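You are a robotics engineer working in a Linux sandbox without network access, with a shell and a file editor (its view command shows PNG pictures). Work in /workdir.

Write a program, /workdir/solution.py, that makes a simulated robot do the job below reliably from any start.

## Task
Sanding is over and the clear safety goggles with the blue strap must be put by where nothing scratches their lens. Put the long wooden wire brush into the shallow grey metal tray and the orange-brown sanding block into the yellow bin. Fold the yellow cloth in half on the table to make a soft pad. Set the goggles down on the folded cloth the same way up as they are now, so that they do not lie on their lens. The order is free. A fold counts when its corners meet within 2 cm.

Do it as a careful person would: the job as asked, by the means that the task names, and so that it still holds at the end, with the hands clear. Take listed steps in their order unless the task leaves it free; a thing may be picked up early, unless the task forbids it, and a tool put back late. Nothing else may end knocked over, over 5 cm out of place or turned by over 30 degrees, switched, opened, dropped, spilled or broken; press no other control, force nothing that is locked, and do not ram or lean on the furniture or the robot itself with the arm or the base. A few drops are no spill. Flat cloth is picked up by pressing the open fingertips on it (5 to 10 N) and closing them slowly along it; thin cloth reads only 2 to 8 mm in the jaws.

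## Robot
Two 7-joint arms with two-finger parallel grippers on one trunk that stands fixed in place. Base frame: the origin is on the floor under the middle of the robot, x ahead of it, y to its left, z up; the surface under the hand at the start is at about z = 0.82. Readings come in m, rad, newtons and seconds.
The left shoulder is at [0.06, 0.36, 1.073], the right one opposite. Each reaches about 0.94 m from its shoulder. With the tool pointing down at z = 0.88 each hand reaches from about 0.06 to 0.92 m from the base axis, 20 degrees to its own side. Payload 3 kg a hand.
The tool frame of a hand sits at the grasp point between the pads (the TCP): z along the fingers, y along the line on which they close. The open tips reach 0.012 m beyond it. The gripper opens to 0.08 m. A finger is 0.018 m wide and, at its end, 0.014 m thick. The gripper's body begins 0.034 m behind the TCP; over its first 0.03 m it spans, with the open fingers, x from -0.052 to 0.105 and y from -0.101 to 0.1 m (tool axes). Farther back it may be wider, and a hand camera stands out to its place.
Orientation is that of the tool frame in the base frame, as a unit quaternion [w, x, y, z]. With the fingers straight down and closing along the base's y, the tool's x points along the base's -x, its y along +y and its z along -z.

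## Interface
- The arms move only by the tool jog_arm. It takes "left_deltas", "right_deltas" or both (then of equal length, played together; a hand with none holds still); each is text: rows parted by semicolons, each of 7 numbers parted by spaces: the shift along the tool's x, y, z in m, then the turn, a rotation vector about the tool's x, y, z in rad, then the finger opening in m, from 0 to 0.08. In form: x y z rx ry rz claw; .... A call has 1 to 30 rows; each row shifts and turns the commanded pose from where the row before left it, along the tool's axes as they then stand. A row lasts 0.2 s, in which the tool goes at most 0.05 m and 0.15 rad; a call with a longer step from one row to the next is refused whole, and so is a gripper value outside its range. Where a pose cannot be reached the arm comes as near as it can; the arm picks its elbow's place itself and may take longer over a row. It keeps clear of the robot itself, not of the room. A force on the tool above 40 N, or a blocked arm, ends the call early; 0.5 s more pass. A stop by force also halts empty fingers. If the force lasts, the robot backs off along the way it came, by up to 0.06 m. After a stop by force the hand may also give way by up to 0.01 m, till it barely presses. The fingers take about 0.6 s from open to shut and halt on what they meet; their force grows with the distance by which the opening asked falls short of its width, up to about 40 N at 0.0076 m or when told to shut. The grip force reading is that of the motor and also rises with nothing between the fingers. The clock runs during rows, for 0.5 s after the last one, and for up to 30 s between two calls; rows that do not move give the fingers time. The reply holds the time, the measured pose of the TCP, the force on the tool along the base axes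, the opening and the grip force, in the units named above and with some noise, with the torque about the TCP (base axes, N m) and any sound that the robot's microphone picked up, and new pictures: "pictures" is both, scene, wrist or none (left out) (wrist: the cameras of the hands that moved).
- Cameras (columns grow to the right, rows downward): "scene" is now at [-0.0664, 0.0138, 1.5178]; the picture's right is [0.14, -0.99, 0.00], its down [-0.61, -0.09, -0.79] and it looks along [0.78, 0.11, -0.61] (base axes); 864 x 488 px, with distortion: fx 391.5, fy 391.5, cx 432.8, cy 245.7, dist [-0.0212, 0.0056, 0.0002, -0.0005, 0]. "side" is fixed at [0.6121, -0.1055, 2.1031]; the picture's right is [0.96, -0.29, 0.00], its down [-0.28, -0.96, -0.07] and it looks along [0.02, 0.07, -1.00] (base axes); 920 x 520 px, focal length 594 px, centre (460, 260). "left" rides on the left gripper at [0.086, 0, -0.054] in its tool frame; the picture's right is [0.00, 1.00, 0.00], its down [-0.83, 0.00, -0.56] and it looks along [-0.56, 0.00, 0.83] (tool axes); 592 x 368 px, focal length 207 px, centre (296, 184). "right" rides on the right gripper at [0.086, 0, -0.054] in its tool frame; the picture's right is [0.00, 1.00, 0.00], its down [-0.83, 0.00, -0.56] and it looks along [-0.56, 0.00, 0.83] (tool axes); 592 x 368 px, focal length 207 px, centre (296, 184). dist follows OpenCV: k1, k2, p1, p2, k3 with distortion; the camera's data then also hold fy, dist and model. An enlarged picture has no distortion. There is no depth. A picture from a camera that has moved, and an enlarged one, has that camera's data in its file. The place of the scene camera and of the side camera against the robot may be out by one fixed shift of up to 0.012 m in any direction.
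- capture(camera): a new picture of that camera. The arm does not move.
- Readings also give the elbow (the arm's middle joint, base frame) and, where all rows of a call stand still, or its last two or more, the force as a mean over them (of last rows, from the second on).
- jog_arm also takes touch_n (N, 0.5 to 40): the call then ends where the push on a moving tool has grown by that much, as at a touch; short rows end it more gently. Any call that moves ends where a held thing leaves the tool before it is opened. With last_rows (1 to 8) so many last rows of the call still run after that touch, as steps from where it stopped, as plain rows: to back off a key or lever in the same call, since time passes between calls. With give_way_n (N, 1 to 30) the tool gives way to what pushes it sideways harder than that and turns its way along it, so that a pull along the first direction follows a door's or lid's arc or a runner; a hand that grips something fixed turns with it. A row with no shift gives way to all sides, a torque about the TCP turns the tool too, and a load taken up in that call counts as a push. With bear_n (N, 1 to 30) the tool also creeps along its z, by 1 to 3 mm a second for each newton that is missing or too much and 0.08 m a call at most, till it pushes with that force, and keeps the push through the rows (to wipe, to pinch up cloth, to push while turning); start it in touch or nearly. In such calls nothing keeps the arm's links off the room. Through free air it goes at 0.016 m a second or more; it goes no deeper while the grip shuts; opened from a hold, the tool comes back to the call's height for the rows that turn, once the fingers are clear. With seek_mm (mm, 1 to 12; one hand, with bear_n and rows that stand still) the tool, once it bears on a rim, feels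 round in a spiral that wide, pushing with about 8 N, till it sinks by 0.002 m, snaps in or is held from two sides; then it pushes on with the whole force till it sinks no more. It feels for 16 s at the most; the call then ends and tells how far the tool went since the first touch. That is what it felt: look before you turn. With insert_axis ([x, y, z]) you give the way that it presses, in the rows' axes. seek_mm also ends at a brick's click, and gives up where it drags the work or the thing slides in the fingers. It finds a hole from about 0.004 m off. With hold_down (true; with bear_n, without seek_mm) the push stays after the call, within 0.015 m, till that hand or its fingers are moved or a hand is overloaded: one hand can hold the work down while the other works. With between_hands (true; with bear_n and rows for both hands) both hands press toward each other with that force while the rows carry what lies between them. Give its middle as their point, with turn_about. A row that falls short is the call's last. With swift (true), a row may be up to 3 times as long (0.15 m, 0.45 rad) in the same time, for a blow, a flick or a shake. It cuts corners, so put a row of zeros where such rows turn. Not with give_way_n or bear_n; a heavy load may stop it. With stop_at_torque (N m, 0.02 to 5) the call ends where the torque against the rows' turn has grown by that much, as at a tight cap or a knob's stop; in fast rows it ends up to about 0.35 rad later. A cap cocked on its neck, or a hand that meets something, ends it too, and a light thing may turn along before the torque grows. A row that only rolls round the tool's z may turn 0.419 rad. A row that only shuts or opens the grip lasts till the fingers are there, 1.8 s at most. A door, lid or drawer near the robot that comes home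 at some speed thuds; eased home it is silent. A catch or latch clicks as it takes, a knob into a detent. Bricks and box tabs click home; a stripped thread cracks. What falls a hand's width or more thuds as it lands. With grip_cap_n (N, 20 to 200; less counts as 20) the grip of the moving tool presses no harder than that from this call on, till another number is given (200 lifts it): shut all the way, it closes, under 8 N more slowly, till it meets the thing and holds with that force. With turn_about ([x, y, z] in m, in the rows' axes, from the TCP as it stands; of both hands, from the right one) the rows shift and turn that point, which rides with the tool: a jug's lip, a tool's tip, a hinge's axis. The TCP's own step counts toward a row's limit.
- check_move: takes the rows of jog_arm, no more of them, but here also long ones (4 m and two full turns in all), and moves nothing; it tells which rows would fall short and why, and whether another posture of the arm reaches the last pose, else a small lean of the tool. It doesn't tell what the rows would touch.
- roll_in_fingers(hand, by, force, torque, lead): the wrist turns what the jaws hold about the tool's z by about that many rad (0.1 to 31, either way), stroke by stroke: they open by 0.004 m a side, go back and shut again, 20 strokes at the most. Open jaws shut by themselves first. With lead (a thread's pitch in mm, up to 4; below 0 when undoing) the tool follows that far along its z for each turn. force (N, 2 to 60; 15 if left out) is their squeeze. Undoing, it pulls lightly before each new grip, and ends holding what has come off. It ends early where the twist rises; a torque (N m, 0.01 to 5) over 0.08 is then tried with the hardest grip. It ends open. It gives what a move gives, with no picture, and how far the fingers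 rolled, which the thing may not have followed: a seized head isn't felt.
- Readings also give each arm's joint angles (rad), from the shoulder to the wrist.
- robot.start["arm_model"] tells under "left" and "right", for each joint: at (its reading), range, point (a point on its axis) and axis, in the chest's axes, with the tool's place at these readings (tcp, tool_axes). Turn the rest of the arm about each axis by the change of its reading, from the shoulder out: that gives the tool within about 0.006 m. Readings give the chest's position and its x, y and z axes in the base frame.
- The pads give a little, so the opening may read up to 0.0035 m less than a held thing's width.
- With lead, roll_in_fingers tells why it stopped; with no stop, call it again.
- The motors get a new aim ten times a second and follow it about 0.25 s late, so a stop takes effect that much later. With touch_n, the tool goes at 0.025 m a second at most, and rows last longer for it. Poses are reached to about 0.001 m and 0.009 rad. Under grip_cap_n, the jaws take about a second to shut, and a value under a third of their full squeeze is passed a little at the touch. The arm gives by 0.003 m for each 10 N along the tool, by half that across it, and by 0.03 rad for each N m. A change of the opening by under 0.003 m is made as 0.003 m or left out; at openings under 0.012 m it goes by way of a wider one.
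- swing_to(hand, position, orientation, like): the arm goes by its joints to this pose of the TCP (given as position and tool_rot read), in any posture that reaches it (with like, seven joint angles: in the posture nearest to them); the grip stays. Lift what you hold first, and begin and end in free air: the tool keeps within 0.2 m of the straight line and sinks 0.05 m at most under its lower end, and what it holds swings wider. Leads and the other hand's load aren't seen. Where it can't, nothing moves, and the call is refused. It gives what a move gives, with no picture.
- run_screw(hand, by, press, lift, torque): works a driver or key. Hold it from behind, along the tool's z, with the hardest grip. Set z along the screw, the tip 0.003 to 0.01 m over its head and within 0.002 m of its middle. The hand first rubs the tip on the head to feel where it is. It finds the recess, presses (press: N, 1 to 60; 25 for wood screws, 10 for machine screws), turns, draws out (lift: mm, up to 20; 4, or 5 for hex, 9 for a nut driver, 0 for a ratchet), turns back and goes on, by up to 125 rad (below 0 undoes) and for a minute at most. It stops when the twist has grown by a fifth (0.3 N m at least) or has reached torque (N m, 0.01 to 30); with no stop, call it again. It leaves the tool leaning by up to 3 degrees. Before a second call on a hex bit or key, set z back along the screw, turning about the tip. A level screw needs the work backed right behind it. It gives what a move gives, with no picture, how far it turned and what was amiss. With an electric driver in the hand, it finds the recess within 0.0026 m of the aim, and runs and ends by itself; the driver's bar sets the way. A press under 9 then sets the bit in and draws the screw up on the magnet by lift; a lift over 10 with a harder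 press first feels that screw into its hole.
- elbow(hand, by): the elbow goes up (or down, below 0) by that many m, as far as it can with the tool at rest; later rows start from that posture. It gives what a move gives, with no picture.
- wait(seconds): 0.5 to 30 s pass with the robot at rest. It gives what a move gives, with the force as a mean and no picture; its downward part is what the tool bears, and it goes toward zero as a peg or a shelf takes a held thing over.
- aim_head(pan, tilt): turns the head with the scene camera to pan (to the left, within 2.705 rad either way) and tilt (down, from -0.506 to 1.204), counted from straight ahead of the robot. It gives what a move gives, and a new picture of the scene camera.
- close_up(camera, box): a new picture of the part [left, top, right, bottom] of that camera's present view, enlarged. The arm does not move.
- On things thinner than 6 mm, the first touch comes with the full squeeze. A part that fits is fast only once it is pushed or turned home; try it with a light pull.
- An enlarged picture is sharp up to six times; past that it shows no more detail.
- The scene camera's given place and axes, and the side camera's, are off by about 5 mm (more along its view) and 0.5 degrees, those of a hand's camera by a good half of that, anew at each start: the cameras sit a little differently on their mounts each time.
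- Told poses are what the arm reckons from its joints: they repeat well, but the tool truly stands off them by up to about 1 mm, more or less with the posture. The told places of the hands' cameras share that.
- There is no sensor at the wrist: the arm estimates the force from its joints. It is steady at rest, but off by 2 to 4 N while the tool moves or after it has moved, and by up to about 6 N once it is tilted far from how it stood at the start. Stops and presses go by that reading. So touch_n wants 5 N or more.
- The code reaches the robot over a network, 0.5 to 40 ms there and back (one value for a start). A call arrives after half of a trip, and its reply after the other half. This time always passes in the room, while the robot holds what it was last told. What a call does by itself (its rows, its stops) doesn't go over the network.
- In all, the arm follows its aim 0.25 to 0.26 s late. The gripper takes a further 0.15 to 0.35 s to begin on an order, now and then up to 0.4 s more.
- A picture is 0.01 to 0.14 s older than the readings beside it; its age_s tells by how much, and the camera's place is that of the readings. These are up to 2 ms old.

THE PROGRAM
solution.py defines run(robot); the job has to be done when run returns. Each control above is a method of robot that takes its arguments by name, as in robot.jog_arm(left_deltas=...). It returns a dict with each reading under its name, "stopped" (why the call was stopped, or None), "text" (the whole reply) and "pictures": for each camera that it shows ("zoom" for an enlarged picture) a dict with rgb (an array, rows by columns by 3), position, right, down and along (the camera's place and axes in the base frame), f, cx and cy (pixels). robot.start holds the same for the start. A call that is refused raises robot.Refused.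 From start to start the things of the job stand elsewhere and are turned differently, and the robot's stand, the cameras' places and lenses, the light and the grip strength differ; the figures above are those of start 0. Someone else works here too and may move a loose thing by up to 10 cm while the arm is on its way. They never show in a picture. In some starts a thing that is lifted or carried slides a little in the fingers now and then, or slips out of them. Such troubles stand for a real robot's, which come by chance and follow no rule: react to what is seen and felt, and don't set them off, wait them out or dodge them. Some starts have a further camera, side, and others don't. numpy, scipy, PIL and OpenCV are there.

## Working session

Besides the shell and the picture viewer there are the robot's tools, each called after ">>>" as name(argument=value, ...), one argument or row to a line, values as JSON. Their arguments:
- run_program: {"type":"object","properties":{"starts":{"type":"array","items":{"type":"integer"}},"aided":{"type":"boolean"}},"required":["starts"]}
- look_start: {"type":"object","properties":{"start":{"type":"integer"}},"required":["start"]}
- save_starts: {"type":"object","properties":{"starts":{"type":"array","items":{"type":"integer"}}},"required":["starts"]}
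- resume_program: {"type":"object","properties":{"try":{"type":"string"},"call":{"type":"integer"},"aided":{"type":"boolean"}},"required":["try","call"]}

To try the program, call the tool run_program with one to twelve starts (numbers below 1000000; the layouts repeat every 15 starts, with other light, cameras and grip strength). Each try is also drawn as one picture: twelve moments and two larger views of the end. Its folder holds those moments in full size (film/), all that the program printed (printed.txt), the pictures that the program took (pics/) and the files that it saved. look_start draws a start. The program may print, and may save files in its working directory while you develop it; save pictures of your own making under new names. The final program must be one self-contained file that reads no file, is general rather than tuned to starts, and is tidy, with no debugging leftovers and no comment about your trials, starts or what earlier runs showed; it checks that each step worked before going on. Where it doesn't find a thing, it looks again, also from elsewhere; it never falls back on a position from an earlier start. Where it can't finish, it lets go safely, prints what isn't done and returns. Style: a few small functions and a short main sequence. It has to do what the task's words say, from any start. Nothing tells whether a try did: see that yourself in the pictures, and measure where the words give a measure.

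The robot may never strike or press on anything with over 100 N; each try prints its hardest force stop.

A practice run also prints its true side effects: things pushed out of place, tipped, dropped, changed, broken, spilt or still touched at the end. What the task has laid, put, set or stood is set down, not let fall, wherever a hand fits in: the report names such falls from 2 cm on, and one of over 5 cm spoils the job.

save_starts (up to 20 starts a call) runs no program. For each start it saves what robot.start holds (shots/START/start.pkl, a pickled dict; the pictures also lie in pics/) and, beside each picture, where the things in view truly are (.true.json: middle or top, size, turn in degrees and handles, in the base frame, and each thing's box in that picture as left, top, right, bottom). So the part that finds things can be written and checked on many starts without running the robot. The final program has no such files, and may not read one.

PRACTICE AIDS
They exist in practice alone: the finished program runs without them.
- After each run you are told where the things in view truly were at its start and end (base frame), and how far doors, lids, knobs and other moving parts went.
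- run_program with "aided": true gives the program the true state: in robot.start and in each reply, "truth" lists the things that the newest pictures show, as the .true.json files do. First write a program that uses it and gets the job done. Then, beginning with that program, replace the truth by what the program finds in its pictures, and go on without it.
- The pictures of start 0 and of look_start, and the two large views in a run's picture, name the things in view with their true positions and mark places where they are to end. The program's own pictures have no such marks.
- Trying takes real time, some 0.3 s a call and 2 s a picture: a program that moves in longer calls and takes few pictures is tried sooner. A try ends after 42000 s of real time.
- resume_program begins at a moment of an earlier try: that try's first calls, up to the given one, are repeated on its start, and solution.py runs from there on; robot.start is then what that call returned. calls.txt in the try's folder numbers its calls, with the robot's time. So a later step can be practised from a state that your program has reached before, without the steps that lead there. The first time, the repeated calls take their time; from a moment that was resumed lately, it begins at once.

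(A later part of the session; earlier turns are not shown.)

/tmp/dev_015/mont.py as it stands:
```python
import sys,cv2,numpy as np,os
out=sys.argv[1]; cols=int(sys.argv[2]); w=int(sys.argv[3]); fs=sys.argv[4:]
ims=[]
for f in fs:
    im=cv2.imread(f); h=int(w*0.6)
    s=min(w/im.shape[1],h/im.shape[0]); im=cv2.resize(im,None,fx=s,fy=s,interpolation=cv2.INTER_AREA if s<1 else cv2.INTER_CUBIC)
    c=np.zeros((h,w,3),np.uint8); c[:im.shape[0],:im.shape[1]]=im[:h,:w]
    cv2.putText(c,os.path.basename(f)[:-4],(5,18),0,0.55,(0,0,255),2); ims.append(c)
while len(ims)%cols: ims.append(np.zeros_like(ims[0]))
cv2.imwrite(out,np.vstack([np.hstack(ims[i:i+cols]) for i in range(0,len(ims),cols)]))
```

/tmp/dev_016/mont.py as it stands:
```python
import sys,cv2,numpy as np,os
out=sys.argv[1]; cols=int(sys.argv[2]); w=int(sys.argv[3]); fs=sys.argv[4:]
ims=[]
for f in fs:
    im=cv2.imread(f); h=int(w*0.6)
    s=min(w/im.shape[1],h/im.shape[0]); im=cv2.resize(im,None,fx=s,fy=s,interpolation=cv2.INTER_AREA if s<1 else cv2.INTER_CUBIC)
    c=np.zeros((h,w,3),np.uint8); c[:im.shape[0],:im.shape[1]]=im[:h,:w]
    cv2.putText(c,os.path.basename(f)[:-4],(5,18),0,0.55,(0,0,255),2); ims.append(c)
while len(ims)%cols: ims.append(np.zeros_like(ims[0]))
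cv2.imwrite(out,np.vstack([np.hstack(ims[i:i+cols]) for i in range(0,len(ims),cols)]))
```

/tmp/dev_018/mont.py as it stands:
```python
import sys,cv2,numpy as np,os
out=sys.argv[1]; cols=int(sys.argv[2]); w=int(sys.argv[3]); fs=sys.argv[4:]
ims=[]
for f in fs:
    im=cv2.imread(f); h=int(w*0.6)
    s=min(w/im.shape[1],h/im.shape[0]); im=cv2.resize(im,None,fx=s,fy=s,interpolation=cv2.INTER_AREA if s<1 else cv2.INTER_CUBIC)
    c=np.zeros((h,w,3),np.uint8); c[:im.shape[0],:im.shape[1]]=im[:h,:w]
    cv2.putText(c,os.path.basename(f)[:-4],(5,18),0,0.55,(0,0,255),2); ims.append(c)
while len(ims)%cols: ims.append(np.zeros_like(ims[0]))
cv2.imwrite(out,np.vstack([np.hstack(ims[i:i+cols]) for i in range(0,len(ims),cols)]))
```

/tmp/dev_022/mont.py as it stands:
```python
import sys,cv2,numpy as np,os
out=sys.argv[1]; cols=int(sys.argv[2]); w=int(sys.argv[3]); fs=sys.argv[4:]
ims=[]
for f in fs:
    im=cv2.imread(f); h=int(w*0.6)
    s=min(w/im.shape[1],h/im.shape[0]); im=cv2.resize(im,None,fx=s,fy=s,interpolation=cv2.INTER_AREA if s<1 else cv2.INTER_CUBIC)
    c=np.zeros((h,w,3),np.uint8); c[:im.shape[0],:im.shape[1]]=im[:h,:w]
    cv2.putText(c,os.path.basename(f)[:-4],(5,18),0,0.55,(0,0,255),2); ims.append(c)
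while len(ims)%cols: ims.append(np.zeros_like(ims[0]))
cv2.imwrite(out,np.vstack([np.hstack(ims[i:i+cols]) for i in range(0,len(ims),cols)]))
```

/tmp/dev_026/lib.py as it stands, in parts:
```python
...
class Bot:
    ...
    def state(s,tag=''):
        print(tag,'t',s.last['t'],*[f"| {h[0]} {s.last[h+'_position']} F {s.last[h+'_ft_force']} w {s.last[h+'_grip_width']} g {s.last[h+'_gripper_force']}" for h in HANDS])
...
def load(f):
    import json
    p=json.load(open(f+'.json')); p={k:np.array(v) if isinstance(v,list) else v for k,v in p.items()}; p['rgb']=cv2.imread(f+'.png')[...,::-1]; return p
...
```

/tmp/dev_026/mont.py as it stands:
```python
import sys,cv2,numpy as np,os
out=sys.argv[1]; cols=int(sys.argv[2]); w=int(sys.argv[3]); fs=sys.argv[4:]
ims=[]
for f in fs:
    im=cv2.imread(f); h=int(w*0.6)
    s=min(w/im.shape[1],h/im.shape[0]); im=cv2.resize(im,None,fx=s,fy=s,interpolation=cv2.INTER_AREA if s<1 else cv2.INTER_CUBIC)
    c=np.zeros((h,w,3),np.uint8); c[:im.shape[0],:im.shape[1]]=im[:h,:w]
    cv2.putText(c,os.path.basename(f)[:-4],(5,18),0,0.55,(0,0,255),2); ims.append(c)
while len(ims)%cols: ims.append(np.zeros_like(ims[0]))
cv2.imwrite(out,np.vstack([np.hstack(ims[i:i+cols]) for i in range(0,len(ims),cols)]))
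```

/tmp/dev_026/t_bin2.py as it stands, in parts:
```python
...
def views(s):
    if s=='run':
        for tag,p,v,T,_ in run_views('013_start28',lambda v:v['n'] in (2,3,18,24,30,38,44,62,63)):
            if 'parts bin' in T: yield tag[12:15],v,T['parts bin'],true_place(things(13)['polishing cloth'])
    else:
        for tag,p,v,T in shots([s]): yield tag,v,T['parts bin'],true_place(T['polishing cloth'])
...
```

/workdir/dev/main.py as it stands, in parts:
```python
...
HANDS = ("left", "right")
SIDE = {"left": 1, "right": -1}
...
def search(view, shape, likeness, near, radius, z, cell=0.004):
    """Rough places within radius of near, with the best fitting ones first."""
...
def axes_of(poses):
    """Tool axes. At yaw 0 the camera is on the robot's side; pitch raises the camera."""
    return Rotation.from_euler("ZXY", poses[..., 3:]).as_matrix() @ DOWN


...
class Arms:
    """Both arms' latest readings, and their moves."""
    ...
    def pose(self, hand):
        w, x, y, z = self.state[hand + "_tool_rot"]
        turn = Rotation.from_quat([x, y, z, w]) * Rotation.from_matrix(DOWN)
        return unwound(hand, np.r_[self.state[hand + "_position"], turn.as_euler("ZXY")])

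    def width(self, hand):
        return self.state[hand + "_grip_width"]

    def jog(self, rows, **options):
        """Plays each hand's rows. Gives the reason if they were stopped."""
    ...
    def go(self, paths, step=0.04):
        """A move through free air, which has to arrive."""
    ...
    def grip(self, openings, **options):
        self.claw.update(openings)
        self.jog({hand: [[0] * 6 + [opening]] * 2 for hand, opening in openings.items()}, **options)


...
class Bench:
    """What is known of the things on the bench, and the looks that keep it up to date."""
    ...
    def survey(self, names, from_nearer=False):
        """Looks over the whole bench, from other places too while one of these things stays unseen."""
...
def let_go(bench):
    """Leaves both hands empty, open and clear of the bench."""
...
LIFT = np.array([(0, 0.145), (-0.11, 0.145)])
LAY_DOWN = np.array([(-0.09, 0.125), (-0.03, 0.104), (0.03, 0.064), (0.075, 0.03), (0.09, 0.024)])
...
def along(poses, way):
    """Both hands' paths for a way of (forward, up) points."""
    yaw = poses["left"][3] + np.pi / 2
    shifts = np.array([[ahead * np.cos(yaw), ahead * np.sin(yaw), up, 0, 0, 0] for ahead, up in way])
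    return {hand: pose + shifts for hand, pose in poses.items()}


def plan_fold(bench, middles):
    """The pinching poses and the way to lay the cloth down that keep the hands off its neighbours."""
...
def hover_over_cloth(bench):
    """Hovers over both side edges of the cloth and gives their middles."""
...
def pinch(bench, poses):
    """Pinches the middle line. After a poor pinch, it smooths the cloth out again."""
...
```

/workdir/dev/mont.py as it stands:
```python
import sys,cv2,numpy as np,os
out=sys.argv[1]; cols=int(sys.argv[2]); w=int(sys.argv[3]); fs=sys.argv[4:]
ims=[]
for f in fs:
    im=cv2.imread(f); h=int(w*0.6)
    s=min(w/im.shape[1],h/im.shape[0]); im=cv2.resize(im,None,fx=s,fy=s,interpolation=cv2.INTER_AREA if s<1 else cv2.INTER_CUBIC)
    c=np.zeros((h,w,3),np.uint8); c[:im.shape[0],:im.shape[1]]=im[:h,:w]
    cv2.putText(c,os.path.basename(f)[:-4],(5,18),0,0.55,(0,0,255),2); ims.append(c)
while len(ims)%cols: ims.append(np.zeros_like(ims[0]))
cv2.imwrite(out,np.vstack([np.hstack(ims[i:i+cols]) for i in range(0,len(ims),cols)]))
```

View /tmp/c15.png

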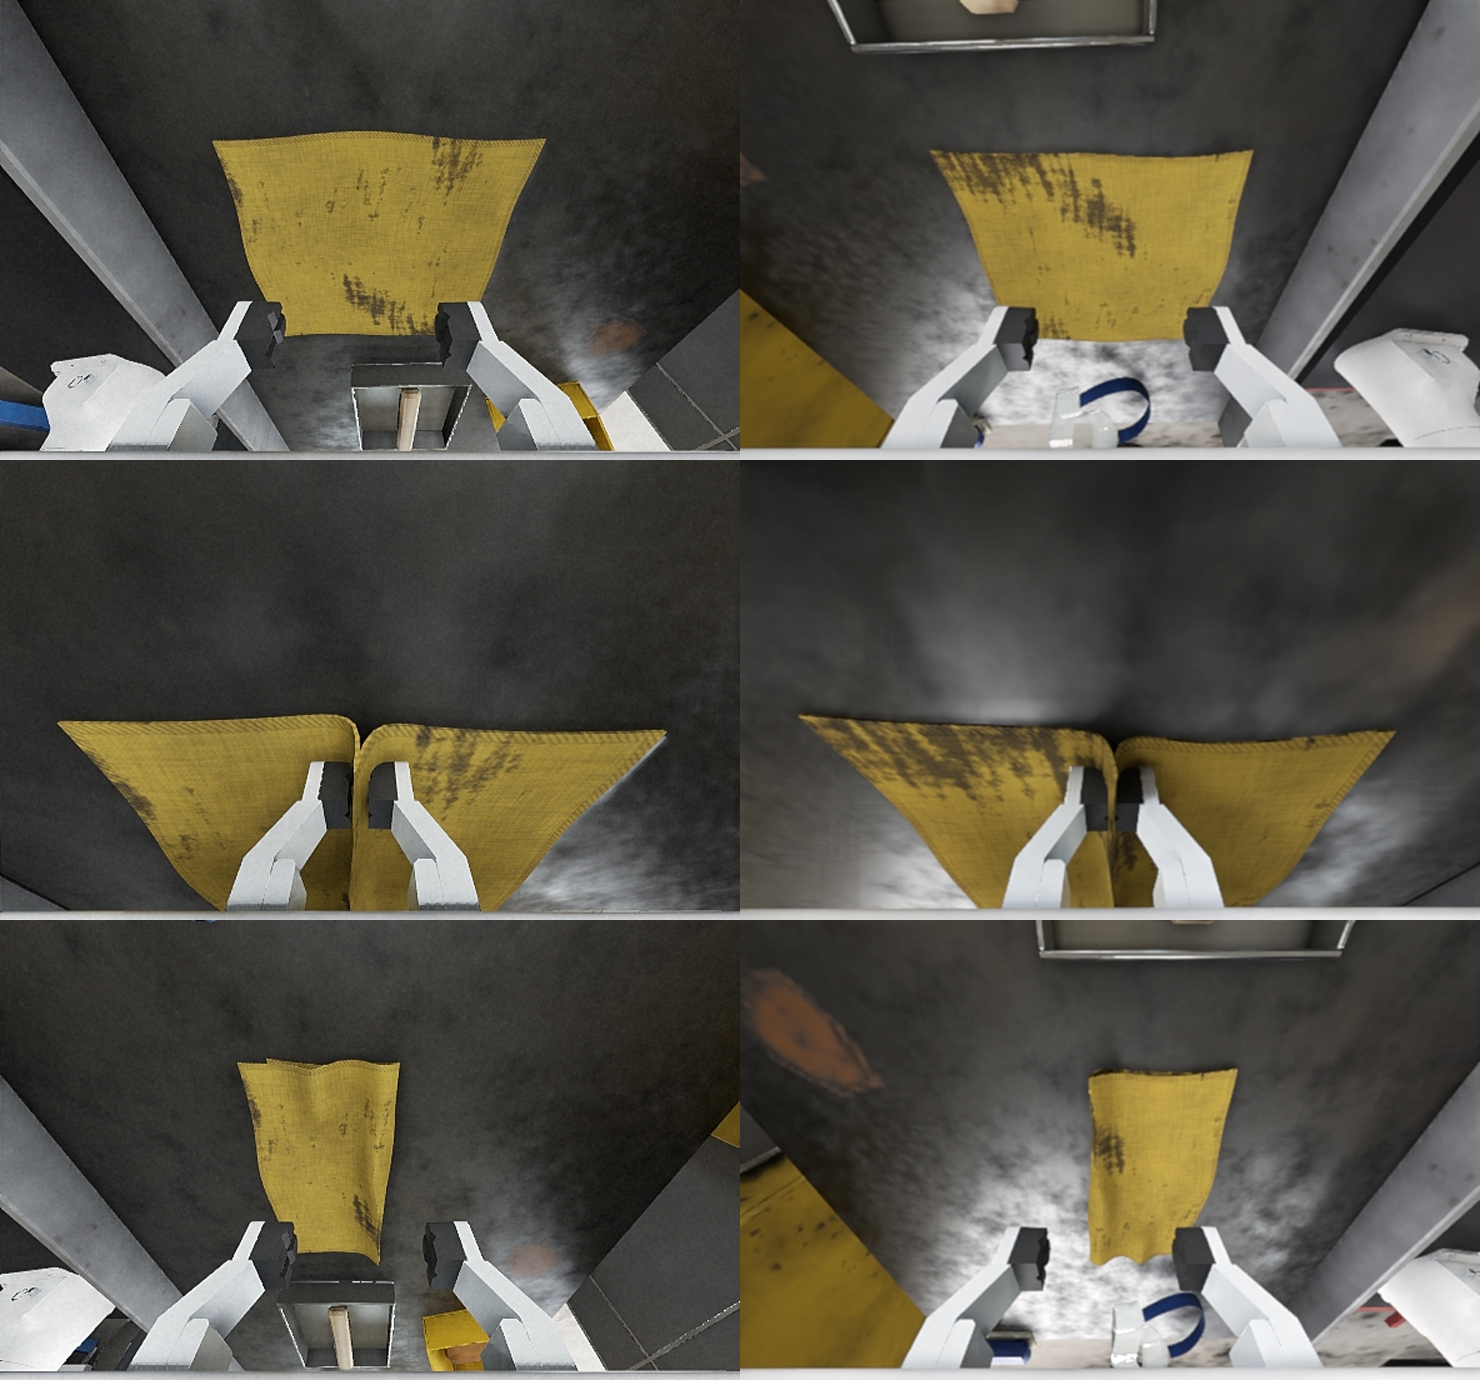

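```bash
cd /workdir
cat > dev/slides.py <<'EOF'
import re,glob,numpy as np,collections
rows=collections.defaultdict(list)
for f in sorted(glob.glob('/workdir/runs/0*/log.txt')):
    if int(f.split('/')[3][:3])<14: continue
    s=None; first=False
    for l in open(f):
        m=re.search(r'plan_putting cost \S+ \w+ s(-?\d+) .* ypr (\S+) (\S+) (\S+)',l)
        if m: s=int(m[1]); p=(m[3],m[4])
        if 'take done' in l: first=True
        m=re.search(r'HELD (\w+) at \[([^\]]*)\] yaw (\S+) tilt (\S+)',l)
        if m and first:
            first=False; v=np.array(m[2].split(),float)
            rows[m[1]].append((s,*v,float(m[3]),float(m[4]),p,f.split('/')[3]))
for k,r in rows.items():
    print(k,len(r),'along counts',collections.Counter(abs(x[0]) for x in r))
    for x in sorted(r,key=lambda x:abs(x[0])):
        z0={'brush':6,'block':7,'goggles':30}[k]
        if k!='goggles' and abs(abs(x[1])-abs(x[0]))>7 or x[3]>z0+6 or 4<x[5]<170: print('  ',*x)
EOF
python3 dev/slides.py
```

```text
block 59 along counts Counter({36: 39, 24: 15, 12: 5})
   12 -13.0 -2.0 5.0 -0.0 20.0 ('10', '-20') 014_start26
   12 -60.0 -6.0 22.0 -8.0 91.0 ('10', '0') 020_start119
   12 -11.0 -1.0 22.0 -0.0 91.0 ('0', '0') 020_start119
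   -12 -10.0 -2.0 6.0 -1.0 20.0 ('10', '-20') 023_start71
   -12 -19.0 -1.0 22.0 -0.0 91.0 ('-12', '0') 023_start78
   24 -26.0 -2.0 6.0 -1.0 20.0 ('0', '-20') 015_start26
   -24 -20.0 0.0 10.0 1.0 8.0 ('-12', '0') 015_start30
   -24 -23.0 2.0 6.0 -1.0 20.0 ('-12', '20') 016_start56
   -24 -21.0 1.0 5.0 1.0 5.0 ('20', '5') 018_start62
   -24 -13.0 0.0 6.0 -0.0 7.0 ('0', '0') 019_start2
   -24 -24.0 -1.0 5.0 2.0 5.0 ('-12', '0') 019_start4
   -24 -8.0 -0.0 10.0 2.0 5.0 ('0', '0') 019_start6
   36 -33.0 2.0 6.0 1.0 5.0 ('0', '0') 014_start30
   -36 -36.0 2.0 5.0 3.0 10.0 ('-12', '5') 014_start31
   36 -31.0 -0.0 7.0 -1.0 5.0 ('-12', '0') 015_start33
   36 -38.0 -1.0 9.0 -1.0 9.0 ('10', '0') 015_start35
   36 -28.0 -0.0 6.0 -0.0 0.0 ('10', '0') 015_start38
   -36 -33.0 2.0 7.0 0.0 5.0 ('0', '0') 016_start42
   -36 -34.0 -1.0 5.0 -1.0 20.0 ('0', '-15') 016_start43
   36 -35.0 -1.0 5.0 -1.0 5.0 ('10', '-5') 016_start44
   -36 -35.0 1.0 5.0 1.0 5.0 ('10', '5') 016_start47
   36 -38.0 -1.0 5.0 1.0 20.0 ('0', '-20') 018_start58
   36 -32.0 0.0 4.0 -0.0 5.0 ('10', '-5') 018_start59
   -36 -37.0 -3.0 6.0 -2.0 5.0 ('0', '0') 018_start64
   -36 -32.0 0.0 6.0 0.0 5.0 ('0', '0') 018_start66
   -36 -34.0 -0.0 6.0 -0.0 5.0 ('10', '-5') 018_start67
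   -36 -33.0 1.0 6.0 1.0 10.0 ('10', '5') 018_start68
   -36 -40.0 -0.0 5.0 -0.0 5.0 ('10', '-5') 020_start100
   -36 -30.0 0.0 21.0 -0.0 90.0 ('0', '0') 020_start107
   36 -37.0 -3.0 7.0 1.0 22.0 ('20', '-20') 023_start73
   -36 -37.0 1.0 5.0 1.0 5.0 ('10', '0') 023_start80
   36 -40.0 -0.0 4.0 -1.0 8.0 ('10', '-5') 023_start81
   -36 -30.0 1.0 5.0 1.0 5.0 ('10', '0') 023_start83
   -36 -33.0 -1.0 5.0 -1.0 5.0 ('0', '0') 027_start15
goggles 38 along counts Counter({0: 38})
brush 39 along counts Counter({0: 17, 53: 11, 80: 9, 27: 2})
   0 -3.0 1.0 5.0 -0.0 7.0 ('0', '0') 014_start31
   0 -0.0 -2.0 5.0 -1.0 7.0 ('-15', '0') 015_start33
   0 -8.0 -1.0 6.0 -0.0 0.0 ('-15', '0') 015_start35
   0 -10.0 -1.0 11.0 -1.0 88.0 ('0', '0') 015_start36
   0 -8.0 0.0 13.0 -0.0 90.0 ('0', '0') 017_start57
   0 0.0 -1.0 5.0 -0.0 5.0 ('-15', '0') 018_start63
   0 6.0 -0.0 11.0 -0.0 90.0 ('12', '0') 018_start69
   0 -6.0 0.0 22.0 -0.0 0.0 ('0', '0') 027_start225
   -27 26.0 -1.0 5.0 -0.0 8.0 ('0', '-8') 016_start44
   -53 -53.0 12.0 10.0 -0.0 90.0 ('-15', '0') 015_start34
   -53 -56.0 -1.0 6.0 0.0 8.0 ('-15', '0') 016_start42
   -53 -53.0 1.0 5.0 -0.0 8.0 ('-15', '8') 016_start43
   -53 -58.0 2.0 6.0 -0.0 8.0 ('-15', '8') 016_start45
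   -53 -52.0 1.0 5.0 0.0 8.0 ('-15', '8') 018_start58
   -53 -52.0 3.0 6.0 1.0 15.0 ('-15', '8') 018_start59
   -53 -56.0 1.0 6.0 0.0 9.0 ('-15', '8') 018_start60
   -53 -54.0 1.0 5.0 0.0 15.0 ('-15', '8') 018_start61
   -53 -56.0 12.0 11.0 -0.0 90.0 ('0', '0') 018_start67
   -53 -61.0 11.0 44.0 5.0 15.0 ('-15', '8') 027_start225
   -80 -85.0 2.0 7.0 0.0 8.0 ('-15', '8') 015_start30
   -80 -82.0 1.0 6.0 -0.0 8.0 ('-15', '8') 016_start46
   -80 -79.0 -0.0 6.0 -1.0 8.0 ('-15', '8') 016_start47
   -80 -67.0 0.0 7.0 0.0 7.0 ('-15', '8') 018_start62
   -80 -90.0 5.0 29.0 -0.0 9.0 ('-15', '8') 027_start30
```

```bash
cd /workdir; cat > dev/exp_fold.py <<'EOF'

# ---- experiment
def _corners(r, tag):
    for t in r.get('truth') or []:
        if t['name'] == 'polishing cloth':
            C = np.array(t['own_corners']) * 1000
            print(tag, np.round(C).astype(int).tolist(), 'gaps', round(np.linalg.norm(C[0] - C[3])), round(np.linalg.norm(C[1] - C[2])), 'w', [round(r[h + '_grip_width'] * 1000, 1) for h in HANDS])
def _shots(robot):
    for h in HANDS: robot.capture(camera=h)
def run(robot):
    arms = Arms(robot); arms.claw = dict.fromkeys(HANDS, 0)
    _corners(robot.start, 'start'); _shots(robot)
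    poses = {h: arms.pose(h) for h in HANDS}
    for d in (0.02, 0.04, 0.06):
        arms.go(along(poses, [(d, 0)]), 0.012); _corners(arms.state, f'drag {d}')
    _shots(robot)
    arms.grip(dict.fromkeys(HANDS, 0.05)); _corners(arms.state, 'open')
    arms.go(along(poses, [(0.06, 0.14)]), 0.03); _corners(arms.state, 'up'); _shots(robot)
EOF
cat dev/main.py dev/exp_fold.py > solution.py; sed -n 90,97p runs/027_start15/calls.txt; cat runs/027_start15/pics/*97*.json 2>/dev/null | head -5; python3 - <<'EOF'
import pickle
V=pickle.load(open('/workdir/runs/027_start15/views.pkl','rb'))
print([v for v in V if v['n']==97][0]['truth']['polishing cloth'])
EOF
```

```text
90 211.4 s capture
91 211.5 s capture
92 215.7 s jog_arm
93 216.6 s jog_arm
94 221.9 s jog_arm
95 223.7 s jog_arm
96 225.4 s jog_arm
97 225.4 s capture
{'name': 'polishing cloth', 'centre': [0.651, 0.032, 0.823], 'corners': [[0.584, -0.097, 0.823], [0.705, -0.097, 0.841], [0.719, 0.16, 0.821], [0.587, 0.159, 0.821]], 'top_z': 0.841, 'own_corners': [[0.587, -0.095, 0.821], [0.611, 0.162, 0.821], [0.587, 0.159, 0.821], [0.584, -0.097, 0.823]], 'lies_open': 0.57}
```

>>> resume_program(
  try="027_start15",
  call=94,
  aided=true,
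)

```text
start 15: the program ran to its end; ended at 229 s after 11 calls; force stops 0; side effects: none; picture: runs/028_start15/film.png
truly, at the start (base frame, m): wire brush middle [0.852, 0.223, 0.839], turned 51.0 degrees; silver plug tray top [0.644, -0.3, 0.824], turned 90.0 degrees; sanding block middle [0.88, -0.091, 0.837], turned -30.0 degrees; parts bin middle [0.896, -0.365, 0.87], turned -157.0 degrees; polishing cloth middle [0.599, 0.032, 0.821], its own corners [[0.732, -0.105, 0.821], [0.736, 0.156, 0.821], [0.473, 0.163, 0.821], [0.469, -0.098, 0.821]], 100% lying open; body repair table top top [0.71, -0.2, 0.82], turned 90.0 degrees; safety goggles middle [0.609, 0.33, 0.857], turned 111.0 degrees; plug tray middle [0.644, -0.3, 0.837], turned 90.0 degrees
truly, at the end (base frame, m): wire brush middle [0.645, -0.3, 0.843], turned -90.0 degrees; silver plug tray top [0.644, -0.3, 0.824], turned 90.0 degrees; sanding block middle [0.887, -0.347, 0.847], turned 23.0 degrees; parts bin middle [0.896, -0.365, 0.87], turned -157.0 degrees; polishing cloth middle [0.71, 0.031, 0.823], its own corners [[0.648, -0.097, 0.821], [0.67, 0.161, 0.821], [0.645, 0.158, 0.821], [0.645, -0.099, 0.823]], 56% lying open; body repair table top top [0.71, -0.2, 0.82], turned 90.0 degrees; safety goggles middle [0.609, 0.33, 0.857], turned 111.0 degrees; wheel weight middle [0.86, -0.293, 0.827], turned -145.0 degrees; wheel weight middle [0.905, -0.267, 0.827], turned -146.0 degrees; plug tray middle [0.644, -0.3, 0.837], turned 90.0 degrees; wheel weight middle [0.882, -0.33, 0.827], turned -156.0 degrees; wheel weight middle [0.925, -0.31, 0.827], turned -169.0 degrees; felt pad middle [0.9, 0.43, 0.84], turned -180.0 degrees
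truly, parts that move: diagnostic station print button slides from 0 (shut) to 5 (open) mm: -0 at the start, -0 to -0 on the way, -0 at the end
start [[588, -94, 821], [622, 163, 821], [599, 161, 821], [586, -97, 823]] gaps 4 23 w [2.5, 2.6]
drag 0.02 [[608, -95, 821], [643, 162, 821], [620, 161, 821], [606, -97, 823]] gaps 3 23 w [2.5, 2.6]
drag 0.04 [[629, -94, 821], [662, 163, 821], [638, 161, 821], [626, -97, 823]] gaps 5 24 w [2.5, 2.6]
drag 0.06 [[649, -95, 821], [683, 162, 821], [658, 160, 821], [646, -98, 823]] gaps 5 25 w [2.5, 2.6]
open [[648, -97, 821], [670, 161, 821], [645, 158, 821], [645, -99, 823]] gaps 4 25 w [50.0, 50.5]
up [[648, -97, 821], [670, 161, 821], [645, 158, 821], [645, -99, 823]] gaps 4 25 w [50.0, 50.5]
```

```bash
cd /workdir; ls runs/028_start15/pics/*.png; python3 dev/mont.py /tmp/c28.png 2 740 $(ls runs/028_start15/pics/*.png | tail -6)
```

```text
runs/028_start15/pics/121_left.png
runs/028_start15/pics/122_right.png
runs/028_start15/pics/126_left.png
runs/028_start15/pics/127_right.png
runs/028_start15/pics/130_left.png
runs/028_start15/pics/131_right.png
```

View /tmp/c28.png

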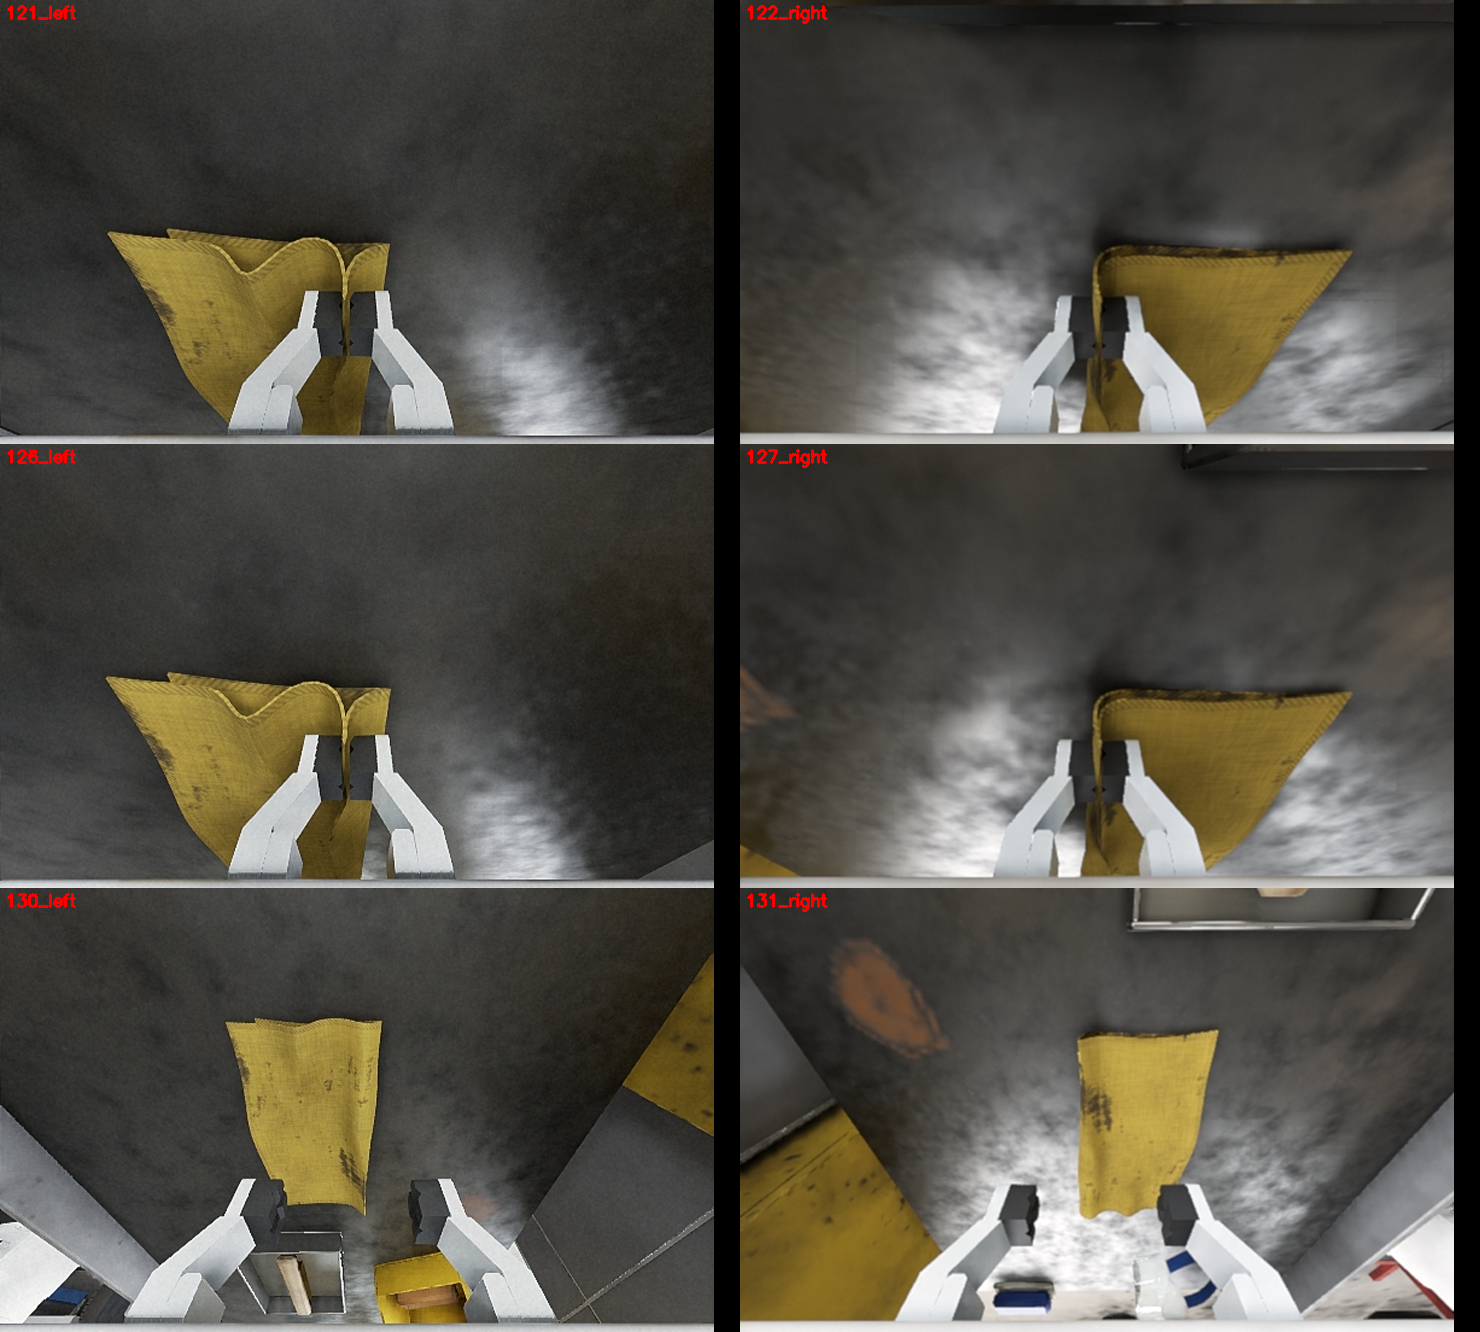

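```bash
cd /workdir; cat > dev/exp_fold.py <<'EOF'

# ---- experiment
def _corners(r, tag):
    for t in r.get('truth') or []:
        if t['name'] == 'polishing cloth':
            C = np.array(t['own_corners']) * 1000
            print(tag, np.round(C).astype(int).tolist(), 'gaps', round(np.linalg.norm(C[0] - C[3])), round(np.linalg.norm(C[1] - C[2])))
def _shots(robot):
    for h in HANDS: robot.capture(camera=h)
def run(robot):
    arms = Arms(robot); arms.claw = dict.fromkeys(HANDS, 0)
    poses = {h: arms.pose(h) for h in HANDS}
    poses = {h: p[0] for h, p in along(poses, [-LAY_DOWN[-1]]).items()}
    for k in range(3):
        arms.go(along(poses, LIFT), 0.015)
        arms.jog(dict.fromkeys(HANDS, [[0] * 7] * 2)); _corners(arms.state, 'hang')
        if k == 0: _shots(robot)
        arms.go(along(poses, LAY_DOWN), 0.012); _corners(arms.state, 'laid')
        if k < 2: _shots(robot)
EOF
cat dev/main.py dev/exp_fold.py > solution.py
```

```text
(no output)
```

>>> resume_program(
  try="027_start15",
  call=94,
  aided=true,
)

```text
start 15: the program ran to its end; ended at 255 s after 15 calls; force stops 0; side effects: polish cloth is still touched; picture: runs/029_start15/film.png
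truly, at the start (base frame, m): wire brush middle [0.852, 0.223, 0.839], turned 51.0 degrees; silver plug tray top [0.644, -0.3, 0.824], turned 90.0 degrees; sanding block middle [0.88, -0.091, 0.837], turned -30.0 degrees; parts bin middle [0.896, -0.365, 0.87], turned -157.0 degrees; polishing cloth middle [0.599, 0.032, 0.821], its own corners [[0.732, -0.105, 0.821], [0.736, 0.156, 0.821], [0.473, 0.163, 0.821], [0.469, -0.098, 0.821]], 100% lying open; body repair table top top [0.71, -0.2, 0.82], turned 90.0 degrees; safety goggles middle [0.609, 0.33, 0.857], turned 111.0 degrees; plug tray middle [0.644, -0.3, 0.837], turned 90.0 degrees
truly, at the end (base frame, m): wire brush middle [0.645, -0.3, 0.843], turned -90.0 degrees; silver plug tray top [0.644, -0.3, 0.824], turned 90.0 degrees; sanding block middle [0.887, -0.347, 0.847], turned 23.0 degrees; parts bin middle [0.896, -0.365, 0.87], turned -157.0 degrees; polishing cloth middle [0.645, 0.028, 0.826], its own corners [[0.591, -0.106, 0.821], [0.595, 0.151, 0.821], [0.582, 0.156, 0.822], [0.59, -0.104, 0.822]], 49% lying open; body repair table top top [0.71, -0.2, 0.82], turned 90.0 degrees; safety goggles middle [0.609, 0.33, 0.857], turned 111.0 degrees; plug tray middle [0.644, -0.3, 0.837], turned 90.0 degrees; wheel weight middle [0.86, -0.293, 0.827], turned -145.0 degrees; wheel weight middle [0.905, -0.267, 0.827], turned -146.0 degrees; felt pad middle [0.9, 0.43, 0.84], turned -180.0 degrees
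hang [[480, -103, 845], [498, 156, 847], [492, 157, 843], [478, -101, 850]] gaps 6 7
laid [[589, -95, 821], [625, 144, 821], [593, 159, 821], [587, -97, 823]] gaps 3 35
hang [[480, -103, 846], [491, 151, 850], [489, 158, 843], [480, -100, 850]] gaps 5 10
laid [[588, -106, 821], [595, 151, 821], [582, 156, 822], [587, -103, 822]] gaps 3 14
hang [[481, -104, 845], [493, 151, 848], [492, 156, 841], [479, -101, 850]] gaps 6 9
laid [[591, -106, 821], [595, 151, 821], [582, 156, 822], [590, -104, 822]] gaps 2 14
```

```bash
cd /workdir; python3 dev/mont.py /tmp/c28.png 2 640 $(ls runs/029_start15/pics/*.png | tail -6)
```

```text
(no output)
```

View /tmp/c28.png

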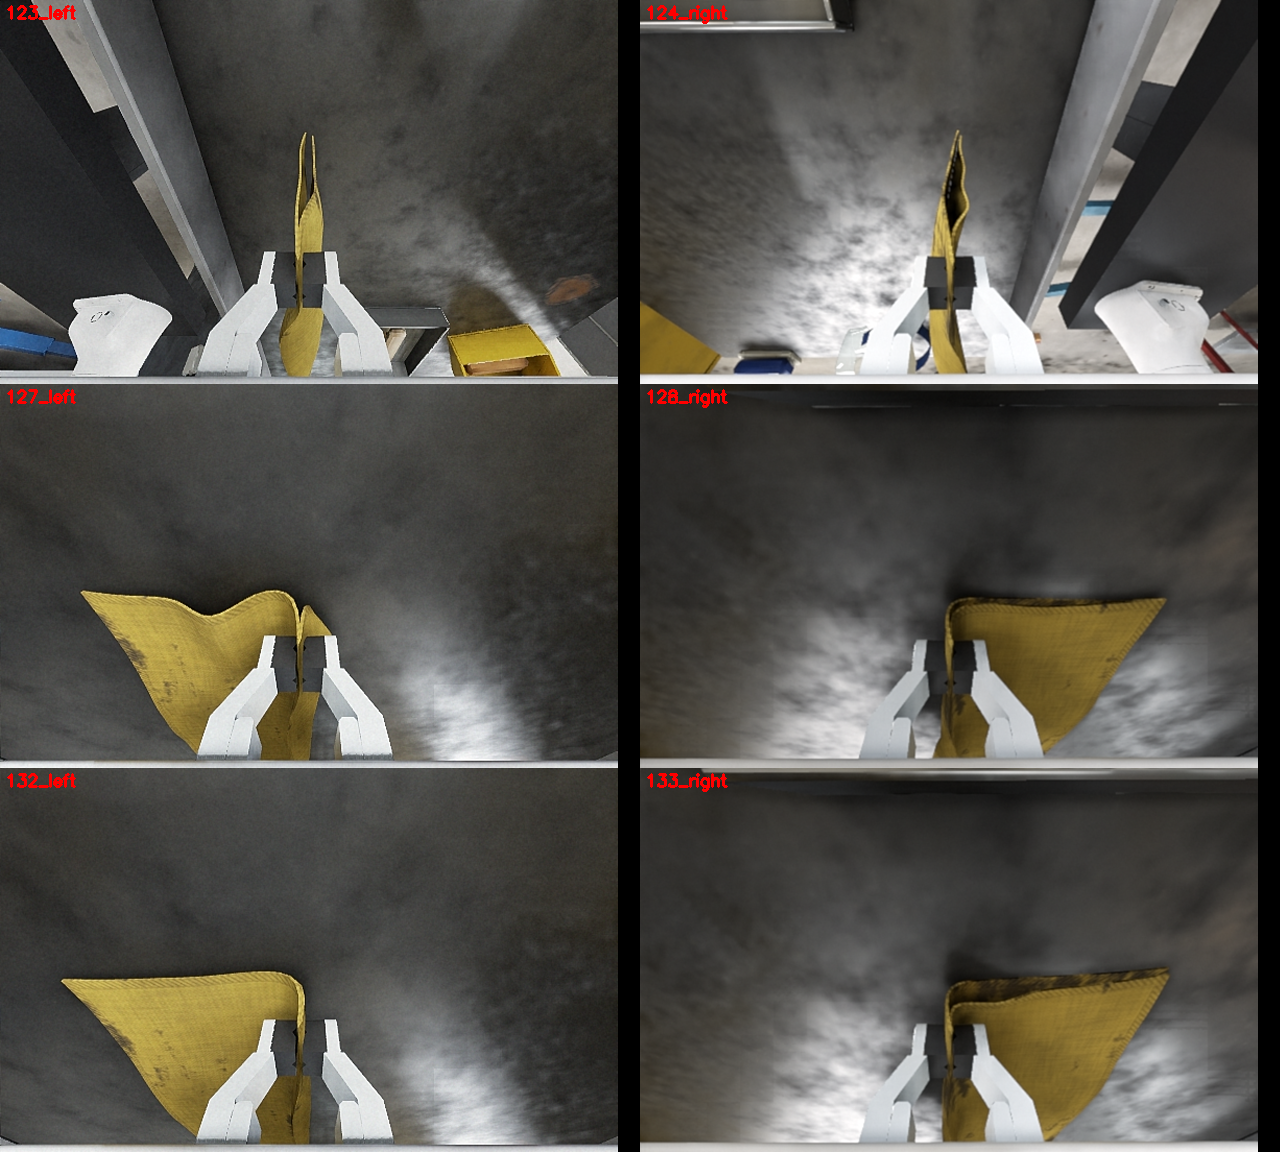

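```bash
cd /workdir; cat > dev/exp_lay.py <<'EOF'

# ---- experiment: lay-down variants; rows are (forward, up, roll deg, spread)
def _gaps(r):
    for t in r.get('truth') or []:
        if t['name'] == 'polishing cloth':
            C = np.array(t['own_corners']) * 1000
            return round(np.linalg.norm(C[0] - C[3])), round(np.linalg.norm(C[1] - C[2]))
def _along(poses, way):
    way = np.array(way, float); paths = along(poses, way[:, :2]); yaw = poses['left'][3] + np.pi / 2
    for h in HANDS:
        paths[h][:, 4] = SIDE[h] * np.radians(way[:, 2])
        paths[h][:, :2] += SIDE[h] * way[:, 3:] * [-np.sin(yaw), np.cos(yaw)]
    return paths
OLD = [(-0.11, 0.145), (-0.09, 0.125), (-0.03, 0.104), (0.03, 0.064), (0.075, 0.03), (0.09, 0.024)]
FLAT = [(-0.13, 0.145), (-0.12, 0.122), (-0.03, 0.106), (0.04, 0.08), (0.1, 0.035), (0.11, 0.024)]
def _v(way, rolls=(0,) * 6, spread=0.0, step=0.012): return [(*p, r, spread) for p, r in zip(way, rolls)], step
VARIANTS = {
    'old': _v(OLD),
    'flat': _v(FLAT),
    'fast': _v(OLD, step=0.03),
    'roll': _v(OLD, (0, 30, 35, 30, 15, 0)),
    'roll20': _v(OLD, (20, 20, 20, 20, 15, 0)),
    'taut': _v(OLD, spread=0.003),
    'slack': _v(OLD, spread=-0.004),
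}
def _cycle(arms, poses, name):
    way, step = VARIANTS[name]
    arms.go(_along(poses, [(0, 0.145, 0, 0), way[0]]), 0.015)
    arms.jog(dict.fromkeys(HANDS, [[0] * 7] * 2)); hang = _gaps(arms.state)
    arms.go(_along(poses, way[1:]), step)
    return hang, _gaps(arms.state)
EOF
cat > dev/exp_lay_run.py <<'EOF'
def run(robot):
    arms = Arms(robot); arms.claw = dict.fromkeys(HANDS, 0)
    poses = {h: arms.pose(h) * [1, 1, 1, 1, 0, 0] for h in HANDS}
    poses = {h: p[0] for h, p in along(poses, [-LAY_DOWN[-1]]).items()}
    for name in ORDER:
        print(name, *_cycle(arms, poses, name), end='; ')
EOF
python3 - <<'EOF'
import sys; sys.path.insert(0,'/workdir/dev')
exec(open('/workdir/dev/main.py').read()); exec(open('/workdir/dev/exp_lay.py').read())
P={'left':np.array([.6,.13,.82,-np.pi/2,0,0]),'right':np.array([.6,-.07,.82,np.pi/2,0,0])}
for h,p in _along(P,[(0,.1,30,.003)]).items(): print(h,p.round(3),'fingers point',axes_of(p)[0,:,2].round(2))
EOF
```

```text
left [[ 0.6    0.133  0.92  -1.571  0.524  0.   ]] fingers point [ 0.5   0.   -0.87]
right [[ 0.6   -0.073  0.92   1.571 -0.524  0.   ]] fingers point [ 0.5  -0.   -0.87]
```

```bash
cd /workdir; sed -i 's/= SIDE\[h\] \* np.radians(way/= -SIDE[h] * np.radians(way/' dev/exp_lay.py; (cat dev/main.py dev/exp_lay.py dev/exp_lay_run.py; echo "ORDER = ['roll', 'roll', 'old', 'roll', 'old', 'flat', 'old', 'fast', 'old', 'taut', 'old', 'slack']") > solution.py
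```

```text
(no output)
```

>>> resume_program(
  try="027_start15",
  call=94,
  aided=true,
)

```text
start 15: the program ran to its end; ended at 351 s after 36 calls; force stops 0; side effects: polish cloth is still touched; picture: runs/030_start15/film.png
truly, at the start (base frame, m): wire brush middle [0.852, 0.223, 0.839], turned 51.0 degrees; silver plug tray top [0.644, -0.3, 0.824], turned 90.0 degrees; sanding block middle [0.88, -0.091, 0.837], turned -30.0 degrees; parts bin middle [0.896, -0.365, 0.87], turned -157.0 degrees; polishing cloth middle [0.599, 0.032, 0.821], its own corners [[0.732, -0.105, 0.821], [0.736, 0.156, 0.821], [0.473, 0.163, 0.821], [0.469, -0.098, 0.821]], 100% lying open; body repair table top top [0.71, -0.2, 0.82], turned 90.0 degrees; safety goggles middle [0.609, 0.33, 0.857], turned 111.0 degrees; plug tray middle [0.644, -0.3, 0.837], turned 90.0 degrees
truly, at the end (base frame, m): wire brush middle [0.645, -0.3, 0.843], turned -90.0 degrees; silver plug tray top [0.644, -0.3, 0.824], turned 90.0 degrees; sanding block middle [0.887, -0.347, 0.847], turned 23.0 degrees; parts bin middle [0.896, -0.365, 0.87], turned -157.0 degrees; polishing cloth middle [0.642, 0.028, 0.825], its own corners [[0.586, -0.107, 0.821], [0.586, 0.154, 0.821], [0.584, 0.156, 0.823], [0.591, -0.103, 0.823]], 48% lying open; body repair table top top [0.71, -0.2, 0.82], turned 90.0 degrees; safety goggles middle [0.609, 0.33, 0.857], turned 111.0 degrees; plug tray middle [0.644, -0.3, 0.837], turned 90.0 degrees; wheel weight middle [0.86, -0.293, 0.827], turned -145.0 degrees; wheel weight middle [0.905, -0.267, 0.827], turned -146.0 degrees; felt pad middle [0.9, 0.43, 0.84], turned -180.0 degrees
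roll (6, 5) (4, 9); roll (7, 7) (5, 5); old (6, 2) (5, 5); roll (8, 7) (5, 4); old (15, 9) (5, 5); flat (8, 7) (5, 5); old (8, 8) (4, 5); fast (7, 9) (5, 4); old (8, 8) (5, 4); taut (5, 2) (4, 3); old (6, 2) (5, 5); slack (9, 10) (7, 3);
```

```bash
cd /workdir
cat > dev/exp_lay_run.py <<'EOF'
import pickle
STEEP = [(x * 0.55, z) for x, z in OLD]; ROLLS = (0, 30, 35, 30, 15, 0)
VARIANTS.update({'oldS': _v(OLD, spread=-0.007), 'rollS': _v(OLD, ROLLS, spread=-0.007),
                 'oldT': _v(STEEP), 'rollT': _v(STEEP, ROLLS)})
def run(robot):
    bench = Bench(robot); arms = bench.arms; out = []
    bench.survey(["cloth", "bin", "tray", "block", "brush", "goggles"])
    for _ in range(3):
        try:
            poses, lay_down = plan_fold(bench, hover_over_cloth(bench)); pinch(bench, poses); break
        except Trouble as t:
            let_go(bench); bench.survey(["cloth"])
    rng = np.random.default_rng(int(robot.start['pictures']['left']['rgb'].sum()))
    order = ['roll'] + list(rng.permutation(['old', 'roll', 'oldS', 'rollS', 'oldT', 'rollT'] * 2))
    for name in order:
        hang, laid = _cycle(arms, poses, name)
        pics = {h: robot.capture(camera=h)['pictures'][h] for h in HANDS}
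        C = [t['own_corners'] for t in arms.state['truth'] if t['name'] == 'polishing cloth']
        out.append(dict(name=name, hang=hang, laid=laid, pics=pics, C=C, pose={h: arms.pose(h) for h in HANDS}, w={h: arms.width(h) for h in HANDS}, grey=bench.grey, place=bench.places['cloth']))
        pickle.dump(out, open('lay.pkl', 'wb'))
    arms.grip(dict.fromkeys(HANDS, 0.05)); arms.go(along(poses, [(0.09, 0.16)]), 0.03)
EOF
cat dev/main.py dev/exp_lay.py dev/exp_lay_run.py > solution.py
```

```text
(no output)
```

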